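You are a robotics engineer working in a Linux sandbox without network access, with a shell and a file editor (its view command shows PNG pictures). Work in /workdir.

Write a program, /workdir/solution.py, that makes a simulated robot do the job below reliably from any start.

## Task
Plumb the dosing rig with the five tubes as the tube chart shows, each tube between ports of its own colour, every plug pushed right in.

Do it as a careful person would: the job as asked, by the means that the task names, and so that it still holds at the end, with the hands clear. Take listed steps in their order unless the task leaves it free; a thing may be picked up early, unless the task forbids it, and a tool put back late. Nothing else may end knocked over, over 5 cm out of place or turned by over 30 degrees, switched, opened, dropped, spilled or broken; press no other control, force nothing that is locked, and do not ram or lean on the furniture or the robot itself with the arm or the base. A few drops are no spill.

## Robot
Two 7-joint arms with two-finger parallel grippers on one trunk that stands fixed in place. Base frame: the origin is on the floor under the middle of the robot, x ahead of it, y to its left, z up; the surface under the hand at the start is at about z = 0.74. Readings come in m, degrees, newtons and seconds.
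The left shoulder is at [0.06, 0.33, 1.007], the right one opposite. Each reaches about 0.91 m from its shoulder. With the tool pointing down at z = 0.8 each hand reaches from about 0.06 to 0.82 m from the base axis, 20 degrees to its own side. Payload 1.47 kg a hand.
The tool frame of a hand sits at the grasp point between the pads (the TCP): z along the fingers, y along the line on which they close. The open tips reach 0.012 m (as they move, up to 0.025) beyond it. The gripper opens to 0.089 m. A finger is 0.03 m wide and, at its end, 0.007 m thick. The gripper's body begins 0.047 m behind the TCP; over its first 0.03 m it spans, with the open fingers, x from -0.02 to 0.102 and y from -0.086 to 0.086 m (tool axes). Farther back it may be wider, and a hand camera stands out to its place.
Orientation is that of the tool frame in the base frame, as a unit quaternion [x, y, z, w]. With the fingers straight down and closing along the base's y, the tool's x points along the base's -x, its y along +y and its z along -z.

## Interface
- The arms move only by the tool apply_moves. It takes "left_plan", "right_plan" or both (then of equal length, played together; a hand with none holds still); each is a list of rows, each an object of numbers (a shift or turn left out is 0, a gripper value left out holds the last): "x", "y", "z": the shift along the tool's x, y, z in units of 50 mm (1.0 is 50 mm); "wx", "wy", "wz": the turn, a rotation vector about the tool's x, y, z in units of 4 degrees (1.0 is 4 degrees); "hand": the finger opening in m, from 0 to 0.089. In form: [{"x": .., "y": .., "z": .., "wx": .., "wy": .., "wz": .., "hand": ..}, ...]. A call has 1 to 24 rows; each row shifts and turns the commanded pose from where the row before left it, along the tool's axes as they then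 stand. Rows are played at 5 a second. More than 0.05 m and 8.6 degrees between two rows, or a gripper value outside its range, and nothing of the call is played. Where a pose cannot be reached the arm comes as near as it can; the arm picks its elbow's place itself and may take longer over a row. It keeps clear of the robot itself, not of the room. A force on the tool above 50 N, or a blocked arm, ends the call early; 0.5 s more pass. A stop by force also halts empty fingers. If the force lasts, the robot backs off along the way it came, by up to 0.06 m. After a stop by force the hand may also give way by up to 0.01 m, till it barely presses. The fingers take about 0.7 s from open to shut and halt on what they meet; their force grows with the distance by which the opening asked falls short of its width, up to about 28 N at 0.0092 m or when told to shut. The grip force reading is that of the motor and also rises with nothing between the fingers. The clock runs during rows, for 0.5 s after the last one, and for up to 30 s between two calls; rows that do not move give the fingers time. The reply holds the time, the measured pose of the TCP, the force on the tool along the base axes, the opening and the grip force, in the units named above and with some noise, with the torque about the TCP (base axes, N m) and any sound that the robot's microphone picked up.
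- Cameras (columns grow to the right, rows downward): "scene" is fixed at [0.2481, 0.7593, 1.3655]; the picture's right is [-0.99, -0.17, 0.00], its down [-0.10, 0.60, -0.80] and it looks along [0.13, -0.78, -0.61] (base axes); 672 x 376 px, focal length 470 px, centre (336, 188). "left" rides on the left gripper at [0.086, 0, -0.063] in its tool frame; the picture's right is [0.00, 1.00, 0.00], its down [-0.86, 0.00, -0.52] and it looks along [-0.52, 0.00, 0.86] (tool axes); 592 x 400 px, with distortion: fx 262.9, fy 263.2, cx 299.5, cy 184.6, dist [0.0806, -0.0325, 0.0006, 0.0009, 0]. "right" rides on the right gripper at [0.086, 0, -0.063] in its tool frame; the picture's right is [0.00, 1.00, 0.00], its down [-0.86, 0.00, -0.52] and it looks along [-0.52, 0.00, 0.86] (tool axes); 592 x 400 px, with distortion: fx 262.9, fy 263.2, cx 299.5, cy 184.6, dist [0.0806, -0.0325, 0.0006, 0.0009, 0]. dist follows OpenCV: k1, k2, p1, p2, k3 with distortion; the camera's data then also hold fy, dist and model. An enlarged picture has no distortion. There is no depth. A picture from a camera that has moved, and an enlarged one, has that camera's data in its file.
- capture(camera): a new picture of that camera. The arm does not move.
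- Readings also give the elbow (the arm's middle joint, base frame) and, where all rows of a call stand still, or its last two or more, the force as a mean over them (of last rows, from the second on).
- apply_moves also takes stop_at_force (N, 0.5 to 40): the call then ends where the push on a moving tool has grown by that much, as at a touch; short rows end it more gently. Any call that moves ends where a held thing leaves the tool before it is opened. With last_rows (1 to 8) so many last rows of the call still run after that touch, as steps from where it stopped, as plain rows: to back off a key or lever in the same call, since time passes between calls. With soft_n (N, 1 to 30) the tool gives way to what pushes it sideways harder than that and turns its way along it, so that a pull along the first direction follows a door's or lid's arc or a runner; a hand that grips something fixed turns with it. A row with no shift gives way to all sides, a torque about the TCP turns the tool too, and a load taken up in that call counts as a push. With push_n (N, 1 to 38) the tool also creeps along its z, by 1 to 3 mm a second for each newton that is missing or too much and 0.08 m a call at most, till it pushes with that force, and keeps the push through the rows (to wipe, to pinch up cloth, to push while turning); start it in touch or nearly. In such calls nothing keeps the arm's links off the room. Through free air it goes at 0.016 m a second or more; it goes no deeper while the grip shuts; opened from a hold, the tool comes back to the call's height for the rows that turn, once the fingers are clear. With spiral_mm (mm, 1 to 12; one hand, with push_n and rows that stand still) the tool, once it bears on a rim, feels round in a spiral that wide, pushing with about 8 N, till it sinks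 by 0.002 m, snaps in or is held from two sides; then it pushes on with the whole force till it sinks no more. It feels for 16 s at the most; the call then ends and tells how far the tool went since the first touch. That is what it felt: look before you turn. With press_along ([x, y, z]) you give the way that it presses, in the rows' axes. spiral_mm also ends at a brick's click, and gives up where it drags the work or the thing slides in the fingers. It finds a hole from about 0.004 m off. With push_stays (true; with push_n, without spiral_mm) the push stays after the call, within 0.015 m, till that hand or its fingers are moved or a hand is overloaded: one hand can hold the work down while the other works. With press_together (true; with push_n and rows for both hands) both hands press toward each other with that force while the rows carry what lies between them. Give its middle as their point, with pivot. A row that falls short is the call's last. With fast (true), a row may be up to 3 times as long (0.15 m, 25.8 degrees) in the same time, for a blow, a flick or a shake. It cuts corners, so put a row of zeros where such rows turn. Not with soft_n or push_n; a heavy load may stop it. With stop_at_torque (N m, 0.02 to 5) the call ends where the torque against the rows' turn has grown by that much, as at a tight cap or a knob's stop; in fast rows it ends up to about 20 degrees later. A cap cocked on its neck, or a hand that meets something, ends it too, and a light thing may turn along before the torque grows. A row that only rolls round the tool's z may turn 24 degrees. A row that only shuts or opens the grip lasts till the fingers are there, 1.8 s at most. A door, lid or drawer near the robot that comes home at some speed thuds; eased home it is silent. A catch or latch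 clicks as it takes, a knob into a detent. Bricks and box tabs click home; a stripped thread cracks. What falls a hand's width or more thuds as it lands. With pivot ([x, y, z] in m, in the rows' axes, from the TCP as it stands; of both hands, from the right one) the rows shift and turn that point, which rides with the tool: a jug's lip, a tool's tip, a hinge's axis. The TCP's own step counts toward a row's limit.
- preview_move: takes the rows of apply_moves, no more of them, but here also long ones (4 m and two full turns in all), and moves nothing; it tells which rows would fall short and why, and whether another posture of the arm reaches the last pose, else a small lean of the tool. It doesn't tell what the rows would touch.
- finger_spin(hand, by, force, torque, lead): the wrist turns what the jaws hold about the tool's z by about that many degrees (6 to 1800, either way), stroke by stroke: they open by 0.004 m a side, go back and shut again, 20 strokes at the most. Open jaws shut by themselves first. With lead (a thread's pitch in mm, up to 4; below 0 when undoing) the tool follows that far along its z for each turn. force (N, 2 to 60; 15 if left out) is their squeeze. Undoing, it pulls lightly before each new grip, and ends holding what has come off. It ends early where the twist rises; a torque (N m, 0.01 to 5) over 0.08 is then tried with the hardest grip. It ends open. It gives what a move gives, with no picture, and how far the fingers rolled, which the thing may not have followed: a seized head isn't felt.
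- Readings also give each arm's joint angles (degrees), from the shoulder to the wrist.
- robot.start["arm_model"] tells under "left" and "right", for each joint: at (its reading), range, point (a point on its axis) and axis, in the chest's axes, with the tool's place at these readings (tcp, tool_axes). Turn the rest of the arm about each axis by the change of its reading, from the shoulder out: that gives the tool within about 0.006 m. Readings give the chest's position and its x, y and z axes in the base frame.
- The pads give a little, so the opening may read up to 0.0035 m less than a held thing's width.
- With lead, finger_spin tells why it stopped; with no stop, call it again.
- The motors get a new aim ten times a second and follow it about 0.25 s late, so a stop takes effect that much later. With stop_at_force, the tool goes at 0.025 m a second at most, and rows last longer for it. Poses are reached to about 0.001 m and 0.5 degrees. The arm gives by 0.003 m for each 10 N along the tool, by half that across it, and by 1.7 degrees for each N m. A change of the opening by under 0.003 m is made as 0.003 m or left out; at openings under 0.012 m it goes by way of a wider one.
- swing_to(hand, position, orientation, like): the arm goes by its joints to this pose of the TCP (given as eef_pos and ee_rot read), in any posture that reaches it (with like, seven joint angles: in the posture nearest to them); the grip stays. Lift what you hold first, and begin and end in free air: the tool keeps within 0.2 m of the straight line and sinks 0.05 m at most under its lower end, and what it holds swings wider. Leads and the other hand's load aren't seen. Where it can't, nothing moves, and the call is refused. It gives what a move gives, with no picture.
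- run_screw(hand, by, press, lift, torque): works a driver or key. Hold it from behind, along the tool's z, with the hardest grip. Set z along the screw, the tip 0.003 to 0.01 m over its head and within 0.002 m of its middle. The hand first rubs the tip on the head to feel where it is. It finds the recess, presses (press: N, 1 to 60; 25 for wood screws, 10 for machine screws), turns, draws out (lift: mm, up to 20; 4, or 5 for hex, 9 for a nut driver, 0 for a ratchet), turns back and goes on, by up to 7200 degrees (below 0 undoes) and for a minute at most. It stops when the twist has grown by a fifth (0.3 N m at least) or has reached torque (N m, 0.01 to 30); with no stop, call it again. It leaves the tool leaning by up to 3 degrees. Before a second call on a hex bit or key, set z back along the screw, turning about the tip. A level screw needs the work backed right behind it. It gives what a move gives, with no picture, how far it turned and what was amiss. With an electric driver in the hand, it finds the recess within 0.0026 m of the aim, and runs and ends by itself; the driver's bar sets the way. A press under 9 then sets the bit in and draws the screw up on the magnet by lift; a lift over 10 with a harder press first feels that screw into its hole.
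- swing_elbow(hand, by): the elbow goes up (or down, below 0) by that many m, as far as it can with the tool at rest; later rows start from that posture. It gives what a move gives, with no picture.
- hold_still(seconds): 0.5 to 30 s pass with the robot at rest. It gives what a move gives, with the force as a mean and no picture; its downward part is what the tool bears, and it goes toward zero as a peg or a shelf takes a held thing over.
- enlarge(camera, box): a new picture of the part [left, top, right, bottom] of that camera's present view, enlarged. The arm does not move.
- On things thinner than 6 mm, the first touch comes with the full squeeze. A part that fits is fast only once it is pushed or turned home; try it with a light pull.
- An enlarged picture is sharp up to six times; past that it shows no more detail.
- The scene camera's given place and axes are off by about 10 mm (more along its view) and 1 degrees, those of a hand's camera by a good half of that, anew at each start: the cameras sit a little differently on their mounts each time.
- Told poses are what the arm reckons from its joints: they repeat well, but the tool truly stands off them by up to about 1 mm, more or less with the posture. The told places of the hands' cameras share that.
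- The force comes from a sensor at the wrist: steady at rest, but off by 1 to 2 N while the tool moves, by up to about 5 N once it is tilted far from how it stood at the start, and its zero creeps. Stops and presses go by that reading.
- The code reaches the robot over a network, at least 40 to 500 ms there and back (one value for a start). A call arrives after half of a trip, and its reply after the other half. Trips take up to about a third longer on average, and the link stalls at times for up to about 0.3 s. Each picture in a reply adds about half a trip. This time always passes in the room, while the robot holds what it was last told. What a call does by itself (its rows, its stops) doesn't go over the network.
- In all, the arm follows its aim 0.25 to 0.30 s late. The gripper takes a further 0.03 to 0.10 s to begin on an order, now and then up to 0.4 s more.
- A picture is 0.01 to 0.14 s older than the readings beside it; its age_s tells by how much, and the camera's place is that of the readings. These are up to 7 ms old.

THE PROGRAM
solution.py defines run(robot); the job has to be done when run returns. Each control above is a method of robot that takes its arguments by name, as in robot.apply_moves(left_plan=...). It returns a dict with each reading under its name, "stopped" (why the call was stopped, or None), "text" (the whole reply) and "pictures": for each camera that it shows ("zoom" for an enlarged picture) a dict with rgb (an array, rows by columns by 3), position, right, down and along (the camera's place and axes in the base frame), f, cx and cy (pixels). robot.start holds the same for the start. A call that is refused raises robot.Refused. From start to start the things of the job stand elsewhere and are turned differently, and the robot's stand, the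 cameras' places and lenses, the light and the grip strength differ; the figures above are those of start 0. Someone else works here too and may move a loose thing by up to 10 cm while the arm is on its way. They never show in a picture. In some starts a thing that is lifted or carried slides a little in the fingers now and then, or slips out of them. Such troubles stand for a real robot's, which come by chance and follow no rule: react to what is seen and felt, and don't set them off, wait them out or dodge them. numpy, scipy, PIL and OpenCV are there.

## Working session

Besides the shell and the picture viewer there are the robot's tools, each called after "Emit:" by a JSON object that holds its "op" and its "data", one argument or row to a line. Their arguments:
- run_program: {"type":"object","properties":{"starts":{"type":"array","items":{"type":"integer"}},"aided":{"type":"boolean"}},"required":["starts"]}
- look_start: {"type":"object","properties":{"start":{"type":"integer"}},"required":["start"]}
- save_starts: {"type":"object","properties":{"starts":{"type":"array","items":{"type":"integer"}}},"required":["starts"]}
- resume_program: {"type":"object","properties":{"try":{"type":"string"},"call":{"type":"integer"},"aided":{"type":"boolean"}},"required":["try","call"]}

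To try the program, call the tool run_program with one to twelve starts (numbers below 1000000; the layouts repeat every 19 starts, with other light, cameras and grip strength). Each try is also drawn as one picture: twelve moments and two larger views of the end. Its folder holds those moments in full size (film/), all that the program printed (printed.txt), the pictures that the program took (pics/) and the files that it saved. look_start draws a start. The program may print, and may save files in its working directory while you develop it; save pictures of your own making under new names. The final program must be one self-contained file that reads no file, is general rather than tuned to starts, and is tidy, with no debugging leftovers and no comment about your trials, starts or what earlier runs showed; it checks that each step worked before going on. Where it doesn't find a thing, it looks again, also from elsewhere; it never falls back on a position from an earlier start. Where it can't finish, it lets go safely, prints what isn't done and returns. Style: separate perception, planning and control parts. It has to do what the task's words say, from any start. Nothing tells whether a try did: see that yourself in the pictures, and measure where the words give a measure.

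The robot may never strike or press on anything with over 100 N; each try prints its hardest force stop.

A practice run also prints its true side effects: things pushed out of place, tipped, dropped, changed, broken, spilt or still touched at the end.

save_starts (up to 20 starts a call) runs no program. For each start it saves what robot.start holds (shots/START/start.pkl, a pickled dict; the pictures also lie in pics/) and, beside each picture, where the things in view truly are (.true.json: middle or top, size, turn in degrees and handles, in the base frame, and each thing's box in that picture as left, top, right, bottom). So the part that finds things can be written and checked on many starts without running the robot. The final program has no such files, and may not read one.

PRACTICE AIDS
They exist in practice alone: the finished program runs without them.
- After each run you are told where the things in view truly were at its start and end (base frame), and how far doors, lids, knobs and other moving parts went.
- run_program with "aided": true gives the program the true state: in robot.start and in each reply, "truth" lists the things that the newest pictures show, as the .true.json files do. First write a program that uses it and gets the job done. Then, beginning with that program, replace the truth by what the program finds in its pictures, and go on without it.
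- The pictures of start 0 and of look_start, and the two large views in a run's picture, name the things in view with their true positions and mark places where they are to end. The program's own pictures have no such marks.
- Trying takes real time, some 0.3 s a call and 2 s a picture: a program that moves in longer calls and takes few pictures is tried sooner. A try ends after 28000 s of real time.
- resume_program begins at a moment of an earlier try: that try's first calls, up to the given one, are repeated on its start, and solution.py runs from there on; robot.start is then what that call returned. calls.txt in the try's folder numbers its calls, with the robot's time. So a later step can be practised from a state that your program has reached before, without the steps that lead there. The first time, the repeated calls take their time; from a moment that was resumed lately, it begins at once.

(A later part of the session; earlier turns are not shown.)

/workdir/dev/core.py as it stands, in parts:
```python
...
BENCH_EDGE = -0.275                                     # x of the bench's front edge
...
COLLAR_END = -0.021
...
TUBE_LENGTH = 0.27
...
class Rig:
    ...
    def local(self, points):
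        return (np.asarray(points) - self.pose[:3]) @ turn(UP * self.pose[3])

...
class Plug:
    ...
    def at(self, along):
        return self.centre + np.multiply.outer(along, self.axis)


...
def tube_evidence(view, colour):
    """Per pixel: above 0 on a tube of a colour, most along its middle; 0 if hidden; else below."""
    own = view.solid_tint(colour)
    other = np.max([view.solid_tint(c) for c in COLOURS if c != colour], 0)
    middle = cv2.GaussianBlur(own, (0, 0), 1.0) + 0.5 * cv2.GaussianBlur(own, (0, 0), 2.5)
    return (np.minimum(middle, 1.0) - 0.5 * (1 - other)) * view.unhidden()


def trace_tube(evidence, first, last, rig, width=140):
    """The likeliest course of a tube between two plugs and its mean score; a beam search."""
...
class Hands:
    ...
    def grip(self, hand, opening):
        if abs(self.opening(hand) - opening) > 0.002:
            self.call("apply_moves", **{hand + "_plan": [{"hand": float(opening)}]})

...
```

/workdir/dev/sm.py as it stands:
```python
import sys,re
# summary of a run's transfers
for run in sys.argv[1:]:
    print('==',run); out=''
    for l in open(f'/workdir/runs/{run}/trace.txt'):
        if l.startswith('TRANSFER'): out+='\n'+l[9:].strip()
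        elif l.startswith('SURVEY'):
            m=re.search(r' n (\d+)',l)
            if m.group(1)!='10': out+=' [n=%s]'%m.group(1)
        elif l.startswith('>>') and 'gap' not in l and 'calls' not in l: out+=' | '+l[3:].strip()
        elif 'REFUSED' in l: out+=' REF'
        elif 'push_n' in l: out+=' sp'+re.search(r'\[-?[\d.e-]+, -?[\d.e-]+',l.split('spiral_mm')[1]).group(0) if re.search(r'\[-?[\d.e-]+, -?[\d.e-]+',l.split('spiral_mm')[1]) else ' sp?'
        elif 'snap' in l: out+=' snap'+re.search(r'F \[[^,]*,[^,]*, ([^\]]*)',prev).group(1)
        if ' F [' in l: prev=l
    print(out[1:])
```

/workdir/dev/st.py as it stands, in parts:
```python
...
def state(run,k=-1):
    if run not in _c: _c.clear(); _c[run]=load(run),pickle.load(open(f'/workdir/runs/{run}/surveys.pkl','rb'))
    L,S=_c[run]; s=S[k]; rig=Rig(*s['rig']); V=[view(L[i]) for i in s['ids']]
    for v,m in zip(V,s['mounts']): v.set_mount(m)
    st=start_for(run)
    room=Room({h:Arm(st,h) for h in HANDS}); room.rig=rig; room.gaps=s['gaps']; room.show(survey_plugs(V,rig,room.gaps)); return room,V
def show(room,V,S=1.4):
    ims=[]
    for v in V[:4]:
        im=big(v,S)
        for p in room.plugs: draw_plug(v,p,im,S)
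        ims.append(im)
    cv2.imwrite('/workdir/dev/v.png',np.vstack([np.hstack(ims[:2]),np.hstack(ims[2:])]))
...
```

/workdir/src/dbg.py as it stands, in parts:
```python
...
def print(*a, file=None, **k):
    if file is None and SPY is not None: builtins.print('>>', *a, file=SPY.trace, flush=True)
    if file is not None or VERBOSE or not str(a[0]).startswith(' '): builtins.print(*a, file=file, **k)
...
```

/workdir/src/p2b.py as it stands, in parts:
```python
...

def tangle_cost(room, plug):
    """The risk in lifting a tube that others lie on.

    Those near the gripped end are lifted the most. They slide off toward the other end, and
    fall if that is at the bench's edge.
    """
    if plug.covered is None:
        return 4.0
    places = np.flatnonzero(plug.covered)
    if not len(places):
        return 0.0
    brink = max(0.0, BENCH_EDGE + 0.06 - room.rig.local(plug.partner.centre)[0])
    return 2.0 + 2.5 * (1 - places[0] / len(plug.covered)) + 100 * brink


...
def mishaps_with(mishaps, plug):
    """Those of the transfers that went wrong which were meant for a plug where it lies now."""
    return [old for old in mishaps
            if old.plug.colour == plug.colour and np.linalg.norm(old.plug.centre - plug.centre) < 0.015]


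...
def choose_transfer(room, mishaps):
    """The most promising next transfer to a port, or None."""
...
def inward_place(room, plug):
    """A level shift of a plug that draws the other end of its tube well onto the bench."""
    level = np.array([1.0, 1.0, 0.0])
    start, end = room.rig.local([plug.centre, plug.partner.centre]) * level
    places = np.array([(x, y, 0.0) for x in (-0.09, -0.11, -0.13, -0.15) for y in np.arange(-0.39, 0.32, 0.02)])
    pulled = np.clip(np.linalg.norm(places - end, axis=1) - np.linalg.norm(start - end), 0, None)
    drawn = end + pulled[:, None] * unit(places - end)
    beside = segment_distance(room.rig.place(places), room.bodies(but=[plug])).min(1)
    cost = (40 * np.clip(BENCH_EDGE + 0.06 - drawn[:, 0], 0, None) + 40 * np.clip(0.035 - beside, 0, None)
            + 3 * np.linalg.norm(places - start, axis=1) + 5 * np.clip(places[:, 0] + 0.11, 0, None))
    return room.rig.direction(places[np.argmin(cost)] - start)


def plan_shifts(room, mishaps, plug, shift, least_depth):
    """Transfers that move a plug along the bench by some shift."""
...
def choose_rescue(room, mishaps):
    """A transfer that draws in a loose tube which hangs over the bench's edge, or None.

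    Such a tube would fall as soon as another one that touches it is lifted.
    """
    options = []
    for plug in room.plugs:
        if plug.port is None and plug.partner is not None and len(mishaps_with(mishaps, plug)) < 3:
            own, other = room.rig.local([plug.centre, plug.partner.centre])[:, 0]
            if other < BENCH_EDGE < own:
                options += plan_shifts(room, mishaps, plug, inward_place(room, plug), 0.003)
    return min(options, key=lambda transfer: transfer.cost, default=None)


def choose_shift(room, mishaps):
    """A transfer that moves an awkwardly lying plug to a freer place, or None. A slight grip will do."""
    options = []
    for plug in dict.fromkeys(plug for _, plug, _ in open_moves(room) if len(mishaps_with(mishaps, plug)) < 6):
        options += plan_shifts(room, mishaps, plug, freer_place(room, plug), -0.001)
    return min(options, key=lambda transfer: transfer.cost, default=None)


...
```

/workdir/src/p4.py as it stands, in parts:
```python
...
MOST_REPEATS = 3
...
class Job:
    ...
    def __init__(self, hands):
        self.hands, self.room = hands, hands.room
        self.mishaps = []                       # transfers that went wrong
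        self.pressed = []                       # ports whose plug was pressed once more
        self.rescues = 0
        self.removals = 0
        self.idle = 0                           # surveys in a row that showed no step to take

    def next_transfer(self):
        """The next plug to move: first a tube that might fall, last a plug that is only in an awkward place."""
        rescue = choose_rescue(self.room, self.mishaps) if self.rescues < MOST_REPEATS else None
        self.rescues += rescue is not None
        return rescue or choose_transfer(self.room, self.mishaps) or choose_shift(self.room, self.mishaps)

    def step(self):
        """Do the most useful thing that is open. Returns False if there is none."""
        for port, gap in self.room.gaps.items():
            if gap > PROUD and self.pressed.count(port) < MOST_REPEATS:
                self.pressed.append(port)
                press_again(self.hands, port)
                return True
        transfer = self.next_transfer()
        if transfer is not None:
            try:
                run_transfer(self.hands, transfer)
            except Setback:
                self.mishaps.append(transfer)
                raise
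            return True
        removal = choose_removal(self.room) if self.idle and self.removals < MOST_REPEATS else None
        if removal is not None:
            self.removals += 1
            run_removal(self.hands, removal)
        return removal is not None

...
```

```bash
cd /workdir && python3 dev/sm.py 030_start109 030_start71 030_start14 030_start90 030_start128 | cut -c1-220; cd dev && python3 t50.py 030_start109:0 030_start109:1 030_start109:2 030_start14:0 030_start14:1 030_start14:2 030_start90:0 030_start90:1 030_start90:2 030_start128:0 030_start128:1 030_start128:2
```

```text
== 030_start109
l b [-0.19  0.15  0.01] dip -1 -> None cost 0.5 grip 0.3 sl 84 d4.9 o34 az 0
r b [-0.08  0.31  0.  ] dip 0 -> None cost 1.6 grip 0.9 sl 84 d2.1 o34 az 0
l b [-0.22  0.04  0.01] dip 0 -> None cost 0.3 grip 0.2 sl 84 d5.6 o34 az 0 [n=8]
r b [-0.1   0.31  0.01] dip -1 -> 1 cost 2.1 grip 0.3 sl 84 d4.6 o34 az 24 sp[-0.0005, 0.0001 snap14.6 [n=8]
l b [-0.11 -0.04  0.02] dip 40 -> 3 cost 0.6 grip 0.0 sl 84 d8.6 o34 az 0 sp[-0.0004, -0.0002 snap18.3 [n=8]
l g [-0.26 -0.2   0.01] dip -3 -> 6 cost 2.0 grip 0.4 sl 80 d4.0 o34 az -24 sp[-0.0005, 0.0001 snap15.1 [n=8]
r g [-0.14  0.03  0.02] dip 31 -> 4 cost 1.8 grip 1.1 sl 84 d4.6 o25 az 0 sp[0.0008, -0.0007 snap11.8 [n=8]
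r g [-0.13 -0.05  0.01] dip -5 -> 2 cost 2.7 grip 0.3 sl 84 d4.4 o34 az -12 REF REF sp[-0.0001, 0.0005 snap24.0 [n=8]
r g [-0.13  0.25  0.02] dip 30 -> 0 cost 0.5 grip 0.0 sl 84 d8.6 o34 az 0 sp[-0.0004, 0.0001 snap23.5 [n=8]
r y [-0.09  0.24  0.01] dip -1 -> 9 cost 7.3 grip 0.8 sl 84 d4.5 o34 az -50 sp[-0.0003, -0.0006 snap23.0 [n=8]
l y [-0.08 -0.12  0.02] dip 34 -> 8 cost 0.4 grip 0.0 sl 80 d9.6 o34 az 0 sp[-0.0009, 0.0005 snap20.3 [n=8] [n=8] [n=8] [n=8] | not done: pump OUT blue has no plug; mixer IN blue has no plug
== 030_start71
l b [-0.19  0.15  0.01] dip -2 -> None cost 0.4 grip 0.3 sl 84 d5.3 o34 az 0
r b [-0.09  0.31  0.01] dip -1 -> None cost 0.7 grip 0.3 sl 84 d4.5 o34 az 0 [n=7]
l g [-0.25  0.    0.01] dip -3 -> None cost 0.5 grip 0.4 sl 84 d3.9 o34 az 0 [n=7]
l g [-0.27 -0.09  0.01] dip -1 -> 6 cost 2.5 grip 0.7 sl 80 d3.0 o34 az -24 sp[0.0001, -0.0004 snap16.8 [n=7]
r g [-0.13  0.06  0.02] dip 30 -> 4 cost 0.8 grip 0.0 sl 84 d8.6 o34 az 0 sp[-0.0001, 0.0001 snap14.3 [n=7]
l g [-0.16 -0.05  0.01] dip -1 -> 2 cost 2.0 grip 0.3 sl 84 d4.6 o34 az -36 sp[-0.0008, 0.0002 snap25.0 [n=7]
r g [-0.13  0.26  0.02] dip 30 -> 0 cost 0.3 grip 0.0 sl 84 d8.6 o34 az 0 sp[-0.0005, 0.0004 snap14.0 [n=7]
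r y [-0.09  0.24  0.01] dip -2 -> 9 cost 7.2 grip 0.8 sl 84 d4.5 o34 az -50 sp[-0.0003, -0.0003 snap14.3 [n=7]
l y [-0.05 -0.11  0.02] dip 32 -> 8 cost 2.0 grip 1.7 sl 80 d5.4 o25 az 0 sp[-0.0013, 0.0003 snap23.1 [n=7]
r b [-0.2  -0.15  0.01] dip 0 -> 5 cost 5.8 grip 0.4 sl 84 d3.9 o34 az 0 REF REF REF sp[-0.0001, 0.0003 snap21.1 REF [n=8]
l b [-0.11 -0.26  0.02] dip 35 -> 7 cost 0.9 grip 0.0 sl 80 d9.6 o34 az 0 sp[-0.0008, 0.0002 snap26.7 [n=8] [n=8] [n=8] [n=8] | not done: water OUT has no plug; pump IN blue has no plug
== 030_start14
REF
l b [-0.19  0.15  0.01] dip -1 -> None cost 0.5 grip 0.3 sl 84 d5.0 o34 az 0
r b [-0.09  0.31  0.01] dip 0 -> None cost 0.8 grip 0.3 sl 84 d5.0 o34 az 0
r g [-0.13  0.26  0.01] dip 0 -> 4 cost 1.8 grip 0.3 sl 84 d4.6 o34 az 36 sp[-0.0002, 0.0003 snap24.8
l g [-0.09 -0.21  0.02] dip 32 -> 6 cost 0.5 grip 0.0 sl 80 d9.6 o34 az -12 sp[-0.0006, 0.0006 snap19.0
r b [-0.21  0.05  0.01] dip -4 -> 1 cost 2.5 grip 0.9 sl 84 d4.2 o25 az 12 sp[-0.0002, 0.0005 snap23.9
r b [-0.08 -0.04  0.02] dip 43 -> 3 cost 5.8 grip 5.5 sl 70 d4.3 o34 az 0 sp[-0.0005, 0.0003 snap18.4
r b [-0.05 -0.4   0.01] dip 1 -> 7 cost 6.8 grip 0.4 sl 80 d4.5 o34 az -36 sp[0.0004, 0.002 snap11.8
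l b [-0.07  0.02  0.02] dip 37 -> 5 cost 0.8 grip 0.0 sl 84 d8.6 o34 az 0 sp[-0.0008, -0.0002 snap17.7
r g [-0.22 -0.27  0.01] dip -2 -> 2 cost 3.3 grip 0.3 sl 84 d4.5 o34 az -12 REF REF sp[0.0, 0.0001 snap22.9
r g [-0.13  0.25  0.02] dip 33 -> 0 cost 0.5 grip 0.1 sl 84 d8.6 o34 az 0 sp[-0.0009, -0.0003 snap29.6
r y [-0.09  0.24  0.01] dip -2 -> 9 cost 7.4 grip 0.8 sl 84 d4.3 o34 az -50 sp[0.0002, 0.0 snap12.1
l y [-0.09 -0.12  0.02] dip 47 -> 8 cost 0.6 grip 0.0 sl 80 d9.6 o34 az -12 sp[-0.0003, -0.0002 snap16.8 | all ten plugs are home
== 030_start90
l b [-0.19  0.15  0.01] dip -2 -> None cost 0.4 grip 0.3 sl 84 d4.9 o34 az 0
r b [-0.09  0.31  0.01] dip -2 -> None cost 0.8 grip 0.3 sl 84 d4.6 o34 az 0
l b [-0.22  0.03  0.01] dip -3 -> None cost 0.4 grip 0.3 sl 84 d4.6 o34 az 0 [n=9]
l b [-0.11  0.31  0.01] dip -2 -> 5 cost 2.3 grip 0.2 sl 84 d6.2 o34 az 12 sp[-0.0006, 0.0005 [n=9]
l b [-0.11 -0.23  0.02] dip 35 -> 7 cost 0.3 grip 0.0 sl 80 d9.6 o34 az 0 sp[-0.0001, -0.0004 snap16.1 [n=9]
r g [-0.14  0.26  0.01] dip -5 -> 4 cost 1.8 grip 0.4 sl 84 d4.2 o34 az 36 sp[-0.0005, 0.0005 snap21.0 [n=9]
l g [-0.09 -0.2   0.02] dip 34 -> 6 cost 1.1 grip 0.0 sl 80 d9.6 o34 az -12 sp[-0.0004, 0.0 snap18.7 [n=9]
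r g [-0.27  0.02  0.01] dip -2 -> 0 cost 3.9 grip 0.3 sl 84 d5.3 o34 az 12 sp[-0.0007, 0.0 snap22.6 [n=9]
l g [-0.07  0.03  0.02] dip 36 -> 2 cost 0.8 grip 0.1 sl 84 d8.6 o34 az 0 sp[0.0001, -0.0005 snap16.6 [n=9]
r b [-0.14 -0.31  0.01] dip -3 -> 1 cost 3.0 grip 0.4 sl 84 d4.0 o34 az 12 sp[-0.0002, -0.0015 snap12.8 [n=9]
l b [-0.09 -0.06  0.02] dip 33 -> 3 cost 0.6 grip 0.0 sl 84 d8.6 o34 az 0 | setback: the fingers did not get down beside the blue plug [n=9]
r b [-0.09 -0.06  0.02] dip 33 -> 3 cost 0.8 grip 0.1 sl 84 d8.0 o34 az 0 sp[-0.0008, -0.0008 snap29.9
r y [-0.09  0.24  0.01] dip -4 -> 9 cost 7.2 grip 1.0 sl 84 d4.4 o34 az -50 sp[0.0006, -0.0001 snap13.9
l y [-0.1  -0.13  0.02] dip 42 -> 8 cost 0.5 grip 0.0 sl 80 d9.6 o34 az -12 sp[-0.0006, 0.0004 snap23.3 | all ten plugs are home
== 030_start128
REF
l b [-0.19  0.15  0.01] dip -2 -> None cost 0.4 grip 0.2 sl 84 d5.5 o34 az 0
r b [-0.09  0.31  0.01] dip 0 -> None cost 1.0 grip 0.3 sl 84 d5.2 o34 az 0
l b [-0.24  0.02  0.01] dip -2 -> None cost 8.3 grip 8.3 sl 84 d5.0 o34 az 0 | setback: the fingers did not get down beside the blue plug
r g [-0.13  0.26  0.01] dip -6 -> 4 cost 1.8 grip 0.3 sl 84 d4.6 o34 az 36 sp[-0.0002, 0.0003 snap23.2
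l g [-0.11 -0.2   0.02] dip 31 -> 6 cost 0.4 grip 0.0 sl 80 d9.6 o34 az -12 sp[-0.0011, 0.0003 snap25.8
r b [-0.06 -0.36  0.01] dip 2 -> 1 cost 2.3 grip 0.7 sl 84 d3.1 o34 az 12 sp[-0.0005, 0.0003 snap20.0
r b [-0.09 -0.05  0.02] dip 30 -> 3 cost 3.2 grip 2.3 sl 89 d4.9 o34 az 0 sp[-0.0003, 0.0 snap24.0
r y [-0.09  0.24  0.01] dip -6 -> 9 cost 7.6 grip 1.1 sl 84 d4.2 o34 az -50 sp[-0.0006, -0.0005 snap21.0
l y [-0.07 -0.12  0.02] dip 30 -> 8 cost 0.4 grip 0.2 sl 80 d8.7 o34 az 0 sp[-0.0006, 0.0002 snap15.9
l b [-0.25 -0.37  0.01] dip 1 -> 7 cost 4.3 grip 0.6 sl 80 d3.8 o34 az -12 sp[0.0002, 0.0009 snap15.4
r b [-0.12  0.04  0.02] dip 27 -> 5 cost 0.9 grip 0.0 sl 84 d8.6 o34 az 0 sp[0.0002, 0.0005 snap12.3
r g [-0.27 -0.29  0.01] dip -13 -> 2 cost 3.3 grip 0.5 sl 84 d3.5 o34 az -12 sp[0.0007, 0.0005 snap13.0
r g [-0.16  0.21  0.02] dip 31 -> 0 cost 0.3 grip 0.0 sl 84 d8.6 o34 az 0 sp[-0.0003, 0.0003 snap14.4 | all ten plugs are home
```

View /workdir/dev/v1.png

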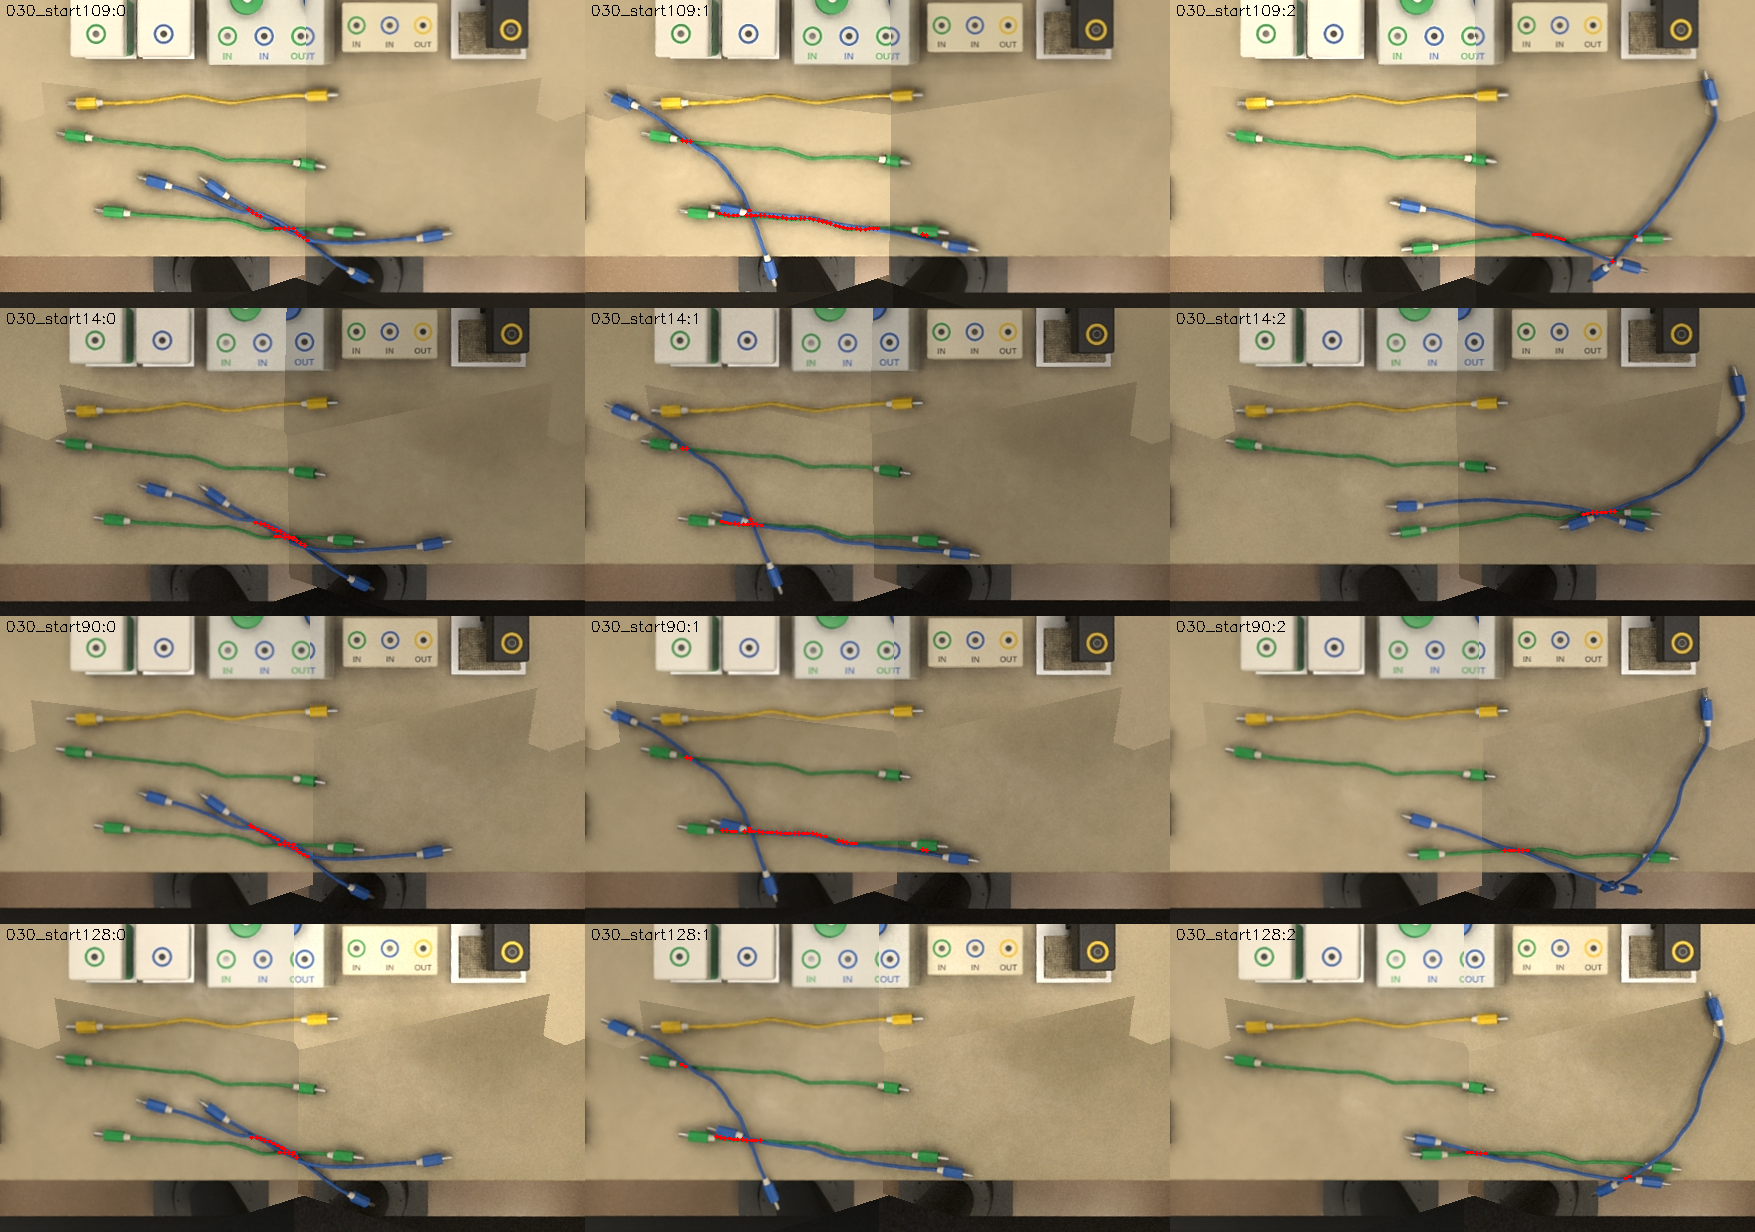

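```bash
cd /workdir && python3 - <<'E'
import re
p='src/p2b.py'; s=open(p).read()
s=s.replace('''def tangle_cost(room, plug):
    """The risk in lifting a tube that others lie on.

    Those near the gripped end are lifted the most. They slide off toward the other end, and
    fall if that is at the bench's edge.
    """
    if plug.covered is None:
        return 4.0
    places''','''def overhangs(room, plug):
    """Whether a plug lies on the bench while the other end of its tube hangs over the edge."""
    if plug.port is not None or plug.partner is None:
        return False
    own, other = room.rig.local([plug.centre, plug.partner.centre])[:, 0]
    return other < BENCH_EDGE < own


def tangle_cost(room, plug):
    """The risk in lifting a tube that others lie on.

    Those near the gripped end are lifted the most. They slide off toward the other end, and
    fall if that is at the bench's edge. A tube that hangs over the edge itself is urgent: it
    would fall as soon as one that touches it is lifted.
    """
    if plug.covered is None:
        return 4.0
    if overhangs(room, plug):
        return -8.0
    places''')
s=s.replace('''    """A transfer that draws in a loose tube which hangs over the bench's edge, or None.

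    Such a tube would fall as soon as another one that touches it is lifted.
    """
    options = []
    for plug in room.plugs:
        if plug.port is None and plug.partner is not None and len(mishaps_with(mishaps, plug)) < 3:
            own, other = room.rig.local([plug.centre, plug.partner.centre])[:, 0]
            if other < BENCH_EDGE < own:
                options += plan_shifts(room, mishaps, plug, inward_place(room, plug), 0.003)
''','''    """A transfer that draws a tube which hangs over the bench's edge out from under others, or None.

    If it were lifted at once, they would slide down along it and off the bench.
    """
    options = []
    for plug in room.plugs:
        if overhangs(room, plug) and plug.covered.any() and len(mishaps_with(mishaps, plug)) < 3:
            options += plan_shifts(room, mishaps, plug, inward_place(room, plug), 0.003)
''')
s=s.replace('''            + 3 * np.linalg.norm(places - start, axis=1) + 5 * np.clip(places[:, 0] + 0.11, 0, None))
    return''','''            + 3 * np.linalg.norm(places - start, axis=1) + 5 * np.clip(places[:, 0] + 0.11, 0, None))
    cost[(places - start) @ (start - end) < 0] += 10.0          # the other way it would sweep the bench
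    return''')
open(p,'w').write(s)
p='src/p4.py'; s=open(p).read()
s=s.replace('''        self.rescues = 0
''','''        self.rescued = False                    # whether a tube has been drawn in from the edge
''')
s=s.replace('''        rescue = choose_rescue(self.room, self.mishaps) if self.rescues < MOST_REPEATS else None
        self.rescues += rescue is not None
        return rescue or choose_transfer(self.room, self.mishaps) or choose_shift(self.room, self.mishaps)
''','''        rescue = None if self.rescued else choose_rescue(self.room, self.mishaps)
        return rescue or choose_transfer(self.room, self.mishaps) or choose_shift(self.room, self.mishaps)
''')
s=s.replace('''                self.mishaps.append(transfer)
                raise
            return True
''','''                self.mishaps.append(transfer)
                raise
            self.rescued |= transfer.port is None and overhanging
            return True
''').replace('''        if transfer is not None:
            try:''','''        if transfer is not None:
            overhanging = overhangs(self.room, transfer.plug)
            try:''')
open(p,'w').write(s)
E
cat dev/st.py; cat build.sh; cat > dev/t72.py <<'E'
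from st import *
for run in ('030_start109','030_start71','030_start14','030_start90','030_start128'):
    for k in (0,1):
        room,V=state(run,k)
        T=choose_rescue(room,[]) if k==0 else choose_transfer(room,[])
        print(run,k,T.hand,T.plug.colour,room.rig.local(T.plug.centre).round(3),T.port,round(T.cost,2),round(T.grip.cost,2), room.rig.local(T.plug.centre+inward_place(room,T.plug)).round(2) if k==0 else '')
E
./build.sh dev/notes.py; cd dev; python3 t72.py
```

```text
from ld import *
_c={}
def state(run,k=-1):
    if run not in _c: _c.clear(); _c[run]=load(run),pickle.load(open(f'/workdir/runs/{run}/surveys.pkl','rb'))
    L,S=_c[run]; s=S[k]; rig=Rig(*s['rig']); V=[view(L[i]) for i in s['ids']]
    for v,m in zip(V,s['mounts']): v.set_mount(m)
    st=start_for(run)
    room=Room({h:Arm(st,h) for h in HANDS}); room.rig=rig; room.gaps=s['gaps']; room.show(survey_plugs(V,rig,room.gaps)); return room,V
def show(room,V,S=1.4):
    ims=[]
    for v in V[:4]:
        im=big(v,S)
        for p in room.plugs: draw_plug(v,p,im,S)
        ims.append(im)
    cv2.imwrite('/workdir/dev/v.png',np.vstack([np.hstack(ims[:2]),np.hstack(ims[2:])]))
def tell(room,T):
    if T is None: return None
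    return '%s %s %s dip %d -> %d cost %.1f grip %.1f sl %d az %d'%(T.hand[0],T.plug.colour[0],room.rig.local(T.plug.centre).round(2),np.degrees(np.arcsin(-T.plug.axis[2])),T.port,T.cost,T.grip.cost,np.degrees(T.grip.slant).round(),np.degrees(np.arcsin(T.front[1])).round())
def why(room):
    for p in room.plugs:
        if p.port is None: print('  ',p.colour[:4],room.rig.local(p.centre).round(3),p.axis.round(2),'m%.2f'%p.match,'->',p.partner and p.partner.port,'%.2f'%getattr(p,'score',0))
    for cost,plug,port in open_moves(room):
        G=plan_grips(room,plug,slant_for(port))
        print('  move %.1f'%cost,plug.colour[0],room.rig.local(plug.centre).round(2),port,'grips',len(G),[(len(seat_postures(room,h,G[0].hold,port)),(lambda t:t and (round(t.cost,1),t.info))(plan_transfer(room,h,plug,port,G[0]))) for h in HANDS] if G else '')
if __name__=='__main__':
    for a in sys.argv[1:]:
        run,k=(a.split(':')+['-1'])[:2]; room,V=state(run,int(k)); print(a,room.rig.pose); why(room); show(room,V)
#!/bin/bash
cd /workdir
python3 - <<'P'
parts=['p0','p1','p1b','p1c','p2','p2b','p3','p3b','p4']
open('dev/core.py','w').write('\n\n\n'.join(open(f'src/{p}.py').read().strip('\n') for p in parts)+'\n')
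P
if [ "$1" = final ]; then cp dev/core.py solution.py; else cat dev/core.py $1 src/dbg.py > solution.py; fi
python3 -m py_compile solution.py && wc -l solution.py
2314 solution.py
030_start109 0 left blue [-0.192  0.152  0.008] None 0.45 0.29 [-0.09  0.31  0.01]
030_start109 1 right blue [-0.085  0.309  0.005] 1 2.89 0.91 
030_start71 0 left blue [-0.192  0.152  0.009] None 0.41 0.26 [-0.09  0.31  0.01]
030_start71 1 right blue [-0.088  0.306  0.008] 1 2.09 0.32 
030_start14 0 left blue [-0.192  0.152  0.008] None 0.45 0.29 [-0.09  0.31  0.01]
030_start14 1 right blue [-0.087  0.307  0.008] 1 2.16 0.28 
030_start90 0 left blue [-0.192  0.152  0.008] None 0.43 0.29 [-0.09  0.31  0.01]
030_start90 1 right blue [-0.085  0.308  0.008] 1 2.16 0.32 
030_start128 0 left blue [-0.192  0.152  0.009] None 0.37 0.24 [-0.09  0.31  0.01]
030_start128 1 right blue [-0.227  0.172  0.009] 1 8.17 6.53 
```

```bash
cd /workdir/dev && cat > t73.py <<'E'
from st import *
for run in ('030_start128','030_start109','030_start14'):
    room,V=state(run,1)
    for p in room.plugs:
        if p.colour=='blue': print(run,room.rig.local(p.centre).round(3),p.axis.round(2),'m%.2f'%p.match,p.partner and room.rig.local(p.partner.centre).round(3), p.covered is not None and p.covered.sum())
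    bl=[p for p in room.plugs if p.colour=='blue']
    ev=[(v,tube_evidence(v,'blue')) for v in V]
    for a,b in itertools.combinations(bl,2):
        if np.linalg.norm(a.at(COLLAR_END)-b.at(COLLAR_END))<TUBE_LENGTH+0.01: print('   ',room.rig.local(a.centre).round(2),room.rig.local(b.centre).round(2),trace_tube(ev,a,b,room.rig)[1])
room,V=state('030_start128',1); show(room,V)
E
python3 t73.py
```

```text
030_start128 [-0.279 -0.132  0.009] [-0.14 -0.99  0.  ] m0.74 [-0.227  0.172  0.009] 0
030_start128 [-0.227  0.172  0.009] [ 0.21  0.98 -0.02] m0.66 [-0.279 -0.132  0.009] 0
030_start128 [-0.306  0.112  0.008] [-0.9  -0.43  0.06] m0.55 None False
    [-0.28 -0.13  0.01] [-0.23  0.17  0.01] 0.5370204709304504
    [-0.28 -0.13  0.01] [-0.31  0.11  0.01] 0.32194707945221757
    [-0.23  0.17  0.01] [-0.31  0.11  0.01] -0.5936464421475222
030_start109 [-0.277 -0.138  0.009] [-0.19 -0.98  0.03] m0.68 [-0.229  0.166  0.01 ] 2
030_start109 [-0.229  0.166  0.01 ] [ 0.16  0.99 -0.03] m0.63 [-0.277 -0.138  0.009] 2
030_start109 [-0.307  0.113  0.008] [-0.94 -0.33 -0.03] m0.55 [-0.085  0.309  0.005] 2
030_start109 [-0.085  0.309  0.005] [0.4  0.92 0.01] m0.49 [-0.307  0.113  0.008] 2
    [-0.28 -0.14  0.01] [-0.23  0.17  0.01] 0.6533544176304024
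    [-0.28 -0.14  0.01] [-0.31  0.11  0.01] 0.3952319377580036
    [-0.23  0.17  0.01] [-0.31  0.11  0.01] -0.6726309412899942
    [-0.23  0.17  0.01] [-0.08  0.31  0.  ] -0.19726209476828088
    [-0.31  0.11  0.01] [-0.08  0.31  0.  ] 0.5429297063588902
030_start14 [-0.275 -0.14   0.009] [-0.08 -0.99  0.06] m0.71 [-0.229  0.165  0.011] 0
030_start14 [-0.229  0.165  0.011] [0.22 0.97 0.06] m0.66 [-0.275 -0.14   0.009] 0
030_start14 [-0.306  0.107  0.01 ] [-0.9  -0.42  0.07] m0.58 [-0.087  0.307  0.008] 2
030_start14 [-0.087  0.307  0.008] [0.37 0.93 0.01] m0.48 [-0.306  0.107  0.01 ] 2
    [-0.28 -0.14  0.01] [-0.23  0.16  0.01] 0.546825532131661
    [-0.28 -0.14  0.01] [-0.31  0.11  0.01] 0.3224381473330034
    [-0.23  0.16  0.01] [-0.31  0.11  0.01] -0.5433912749647779
    [-0.23  0.16  0.01] [-0.09  0.31  0.01] -0.28185460994959116
    [-0.31  0.11  0.01] [-0.09  0.31  0.01] 0.4656510191728144
```

View /workdir/dev/v.png

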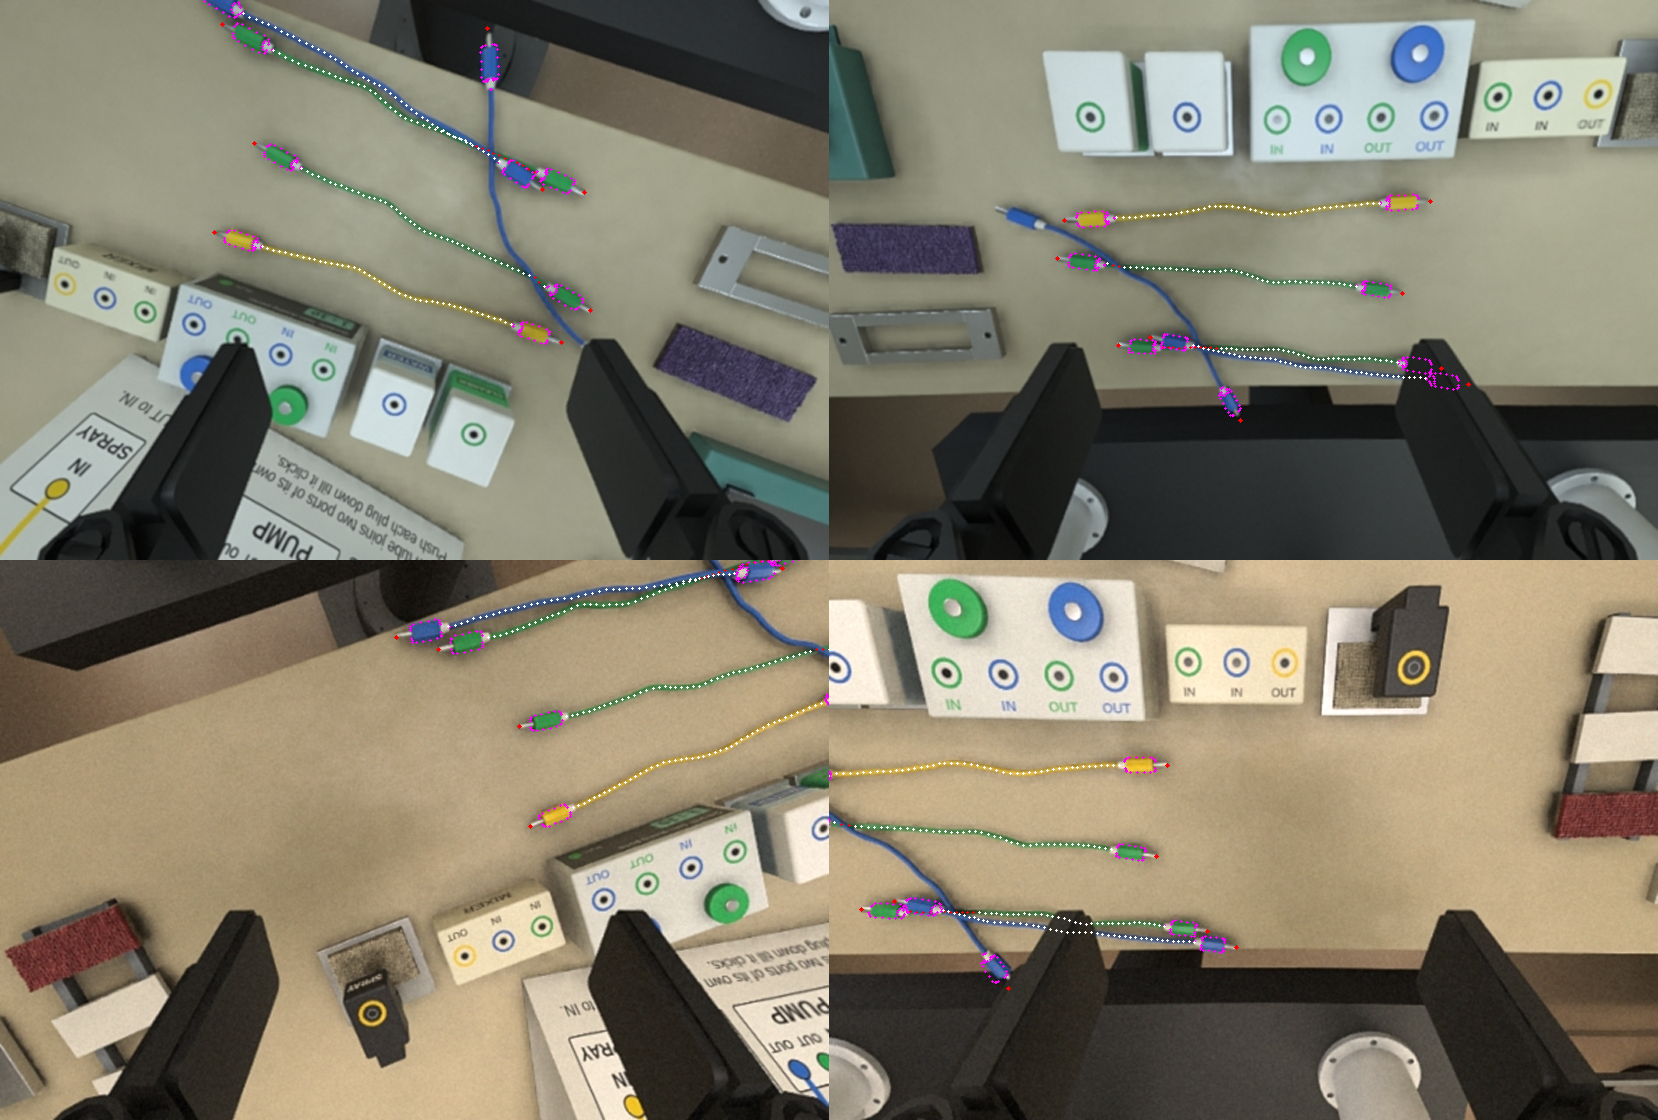

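```bash
cd /workdir && sed -i 's/    return other < BENCH_EDGE < own/    return other + 0.012 < BENCH_EDGE < own/' src/p2b.py && ./build.sh dev/notes.py && cd dev && python3 t72.py 2>&1 | head -8
```

```text
2314 solution.py
030_start109 0 left blue [-0.192  0.152  0.008] None 0.45 0.29 [-0.09  0.31  0.01]
030_start109 1 right blue [-0.085  0.309  0.005] 1 2.89 0.91 
030_start71 0 left blue [-0.192  0.152  0.009] None 0.41 0.26 [-0.09  0.31  0.01]
030_start71 1 right blue [-0.088  0.306  0.008] 1 2.09 0.32 
030_start14 0 left blue [-0.192  0.152  0.008] None 0.45 0.29 [-0.09  0.31  0.01]
030_start14 1 right blue [-0.087  0.307  0.008] 1 2.16 0.28 
030_start90 0 left blue [-0.192  0.152  0.008] None 0.43 0.29 [-0.09  0.31  0.01]
030_start90 1 right blue [-0.085  0.308  0.008] 1 2.16 0.32 
```

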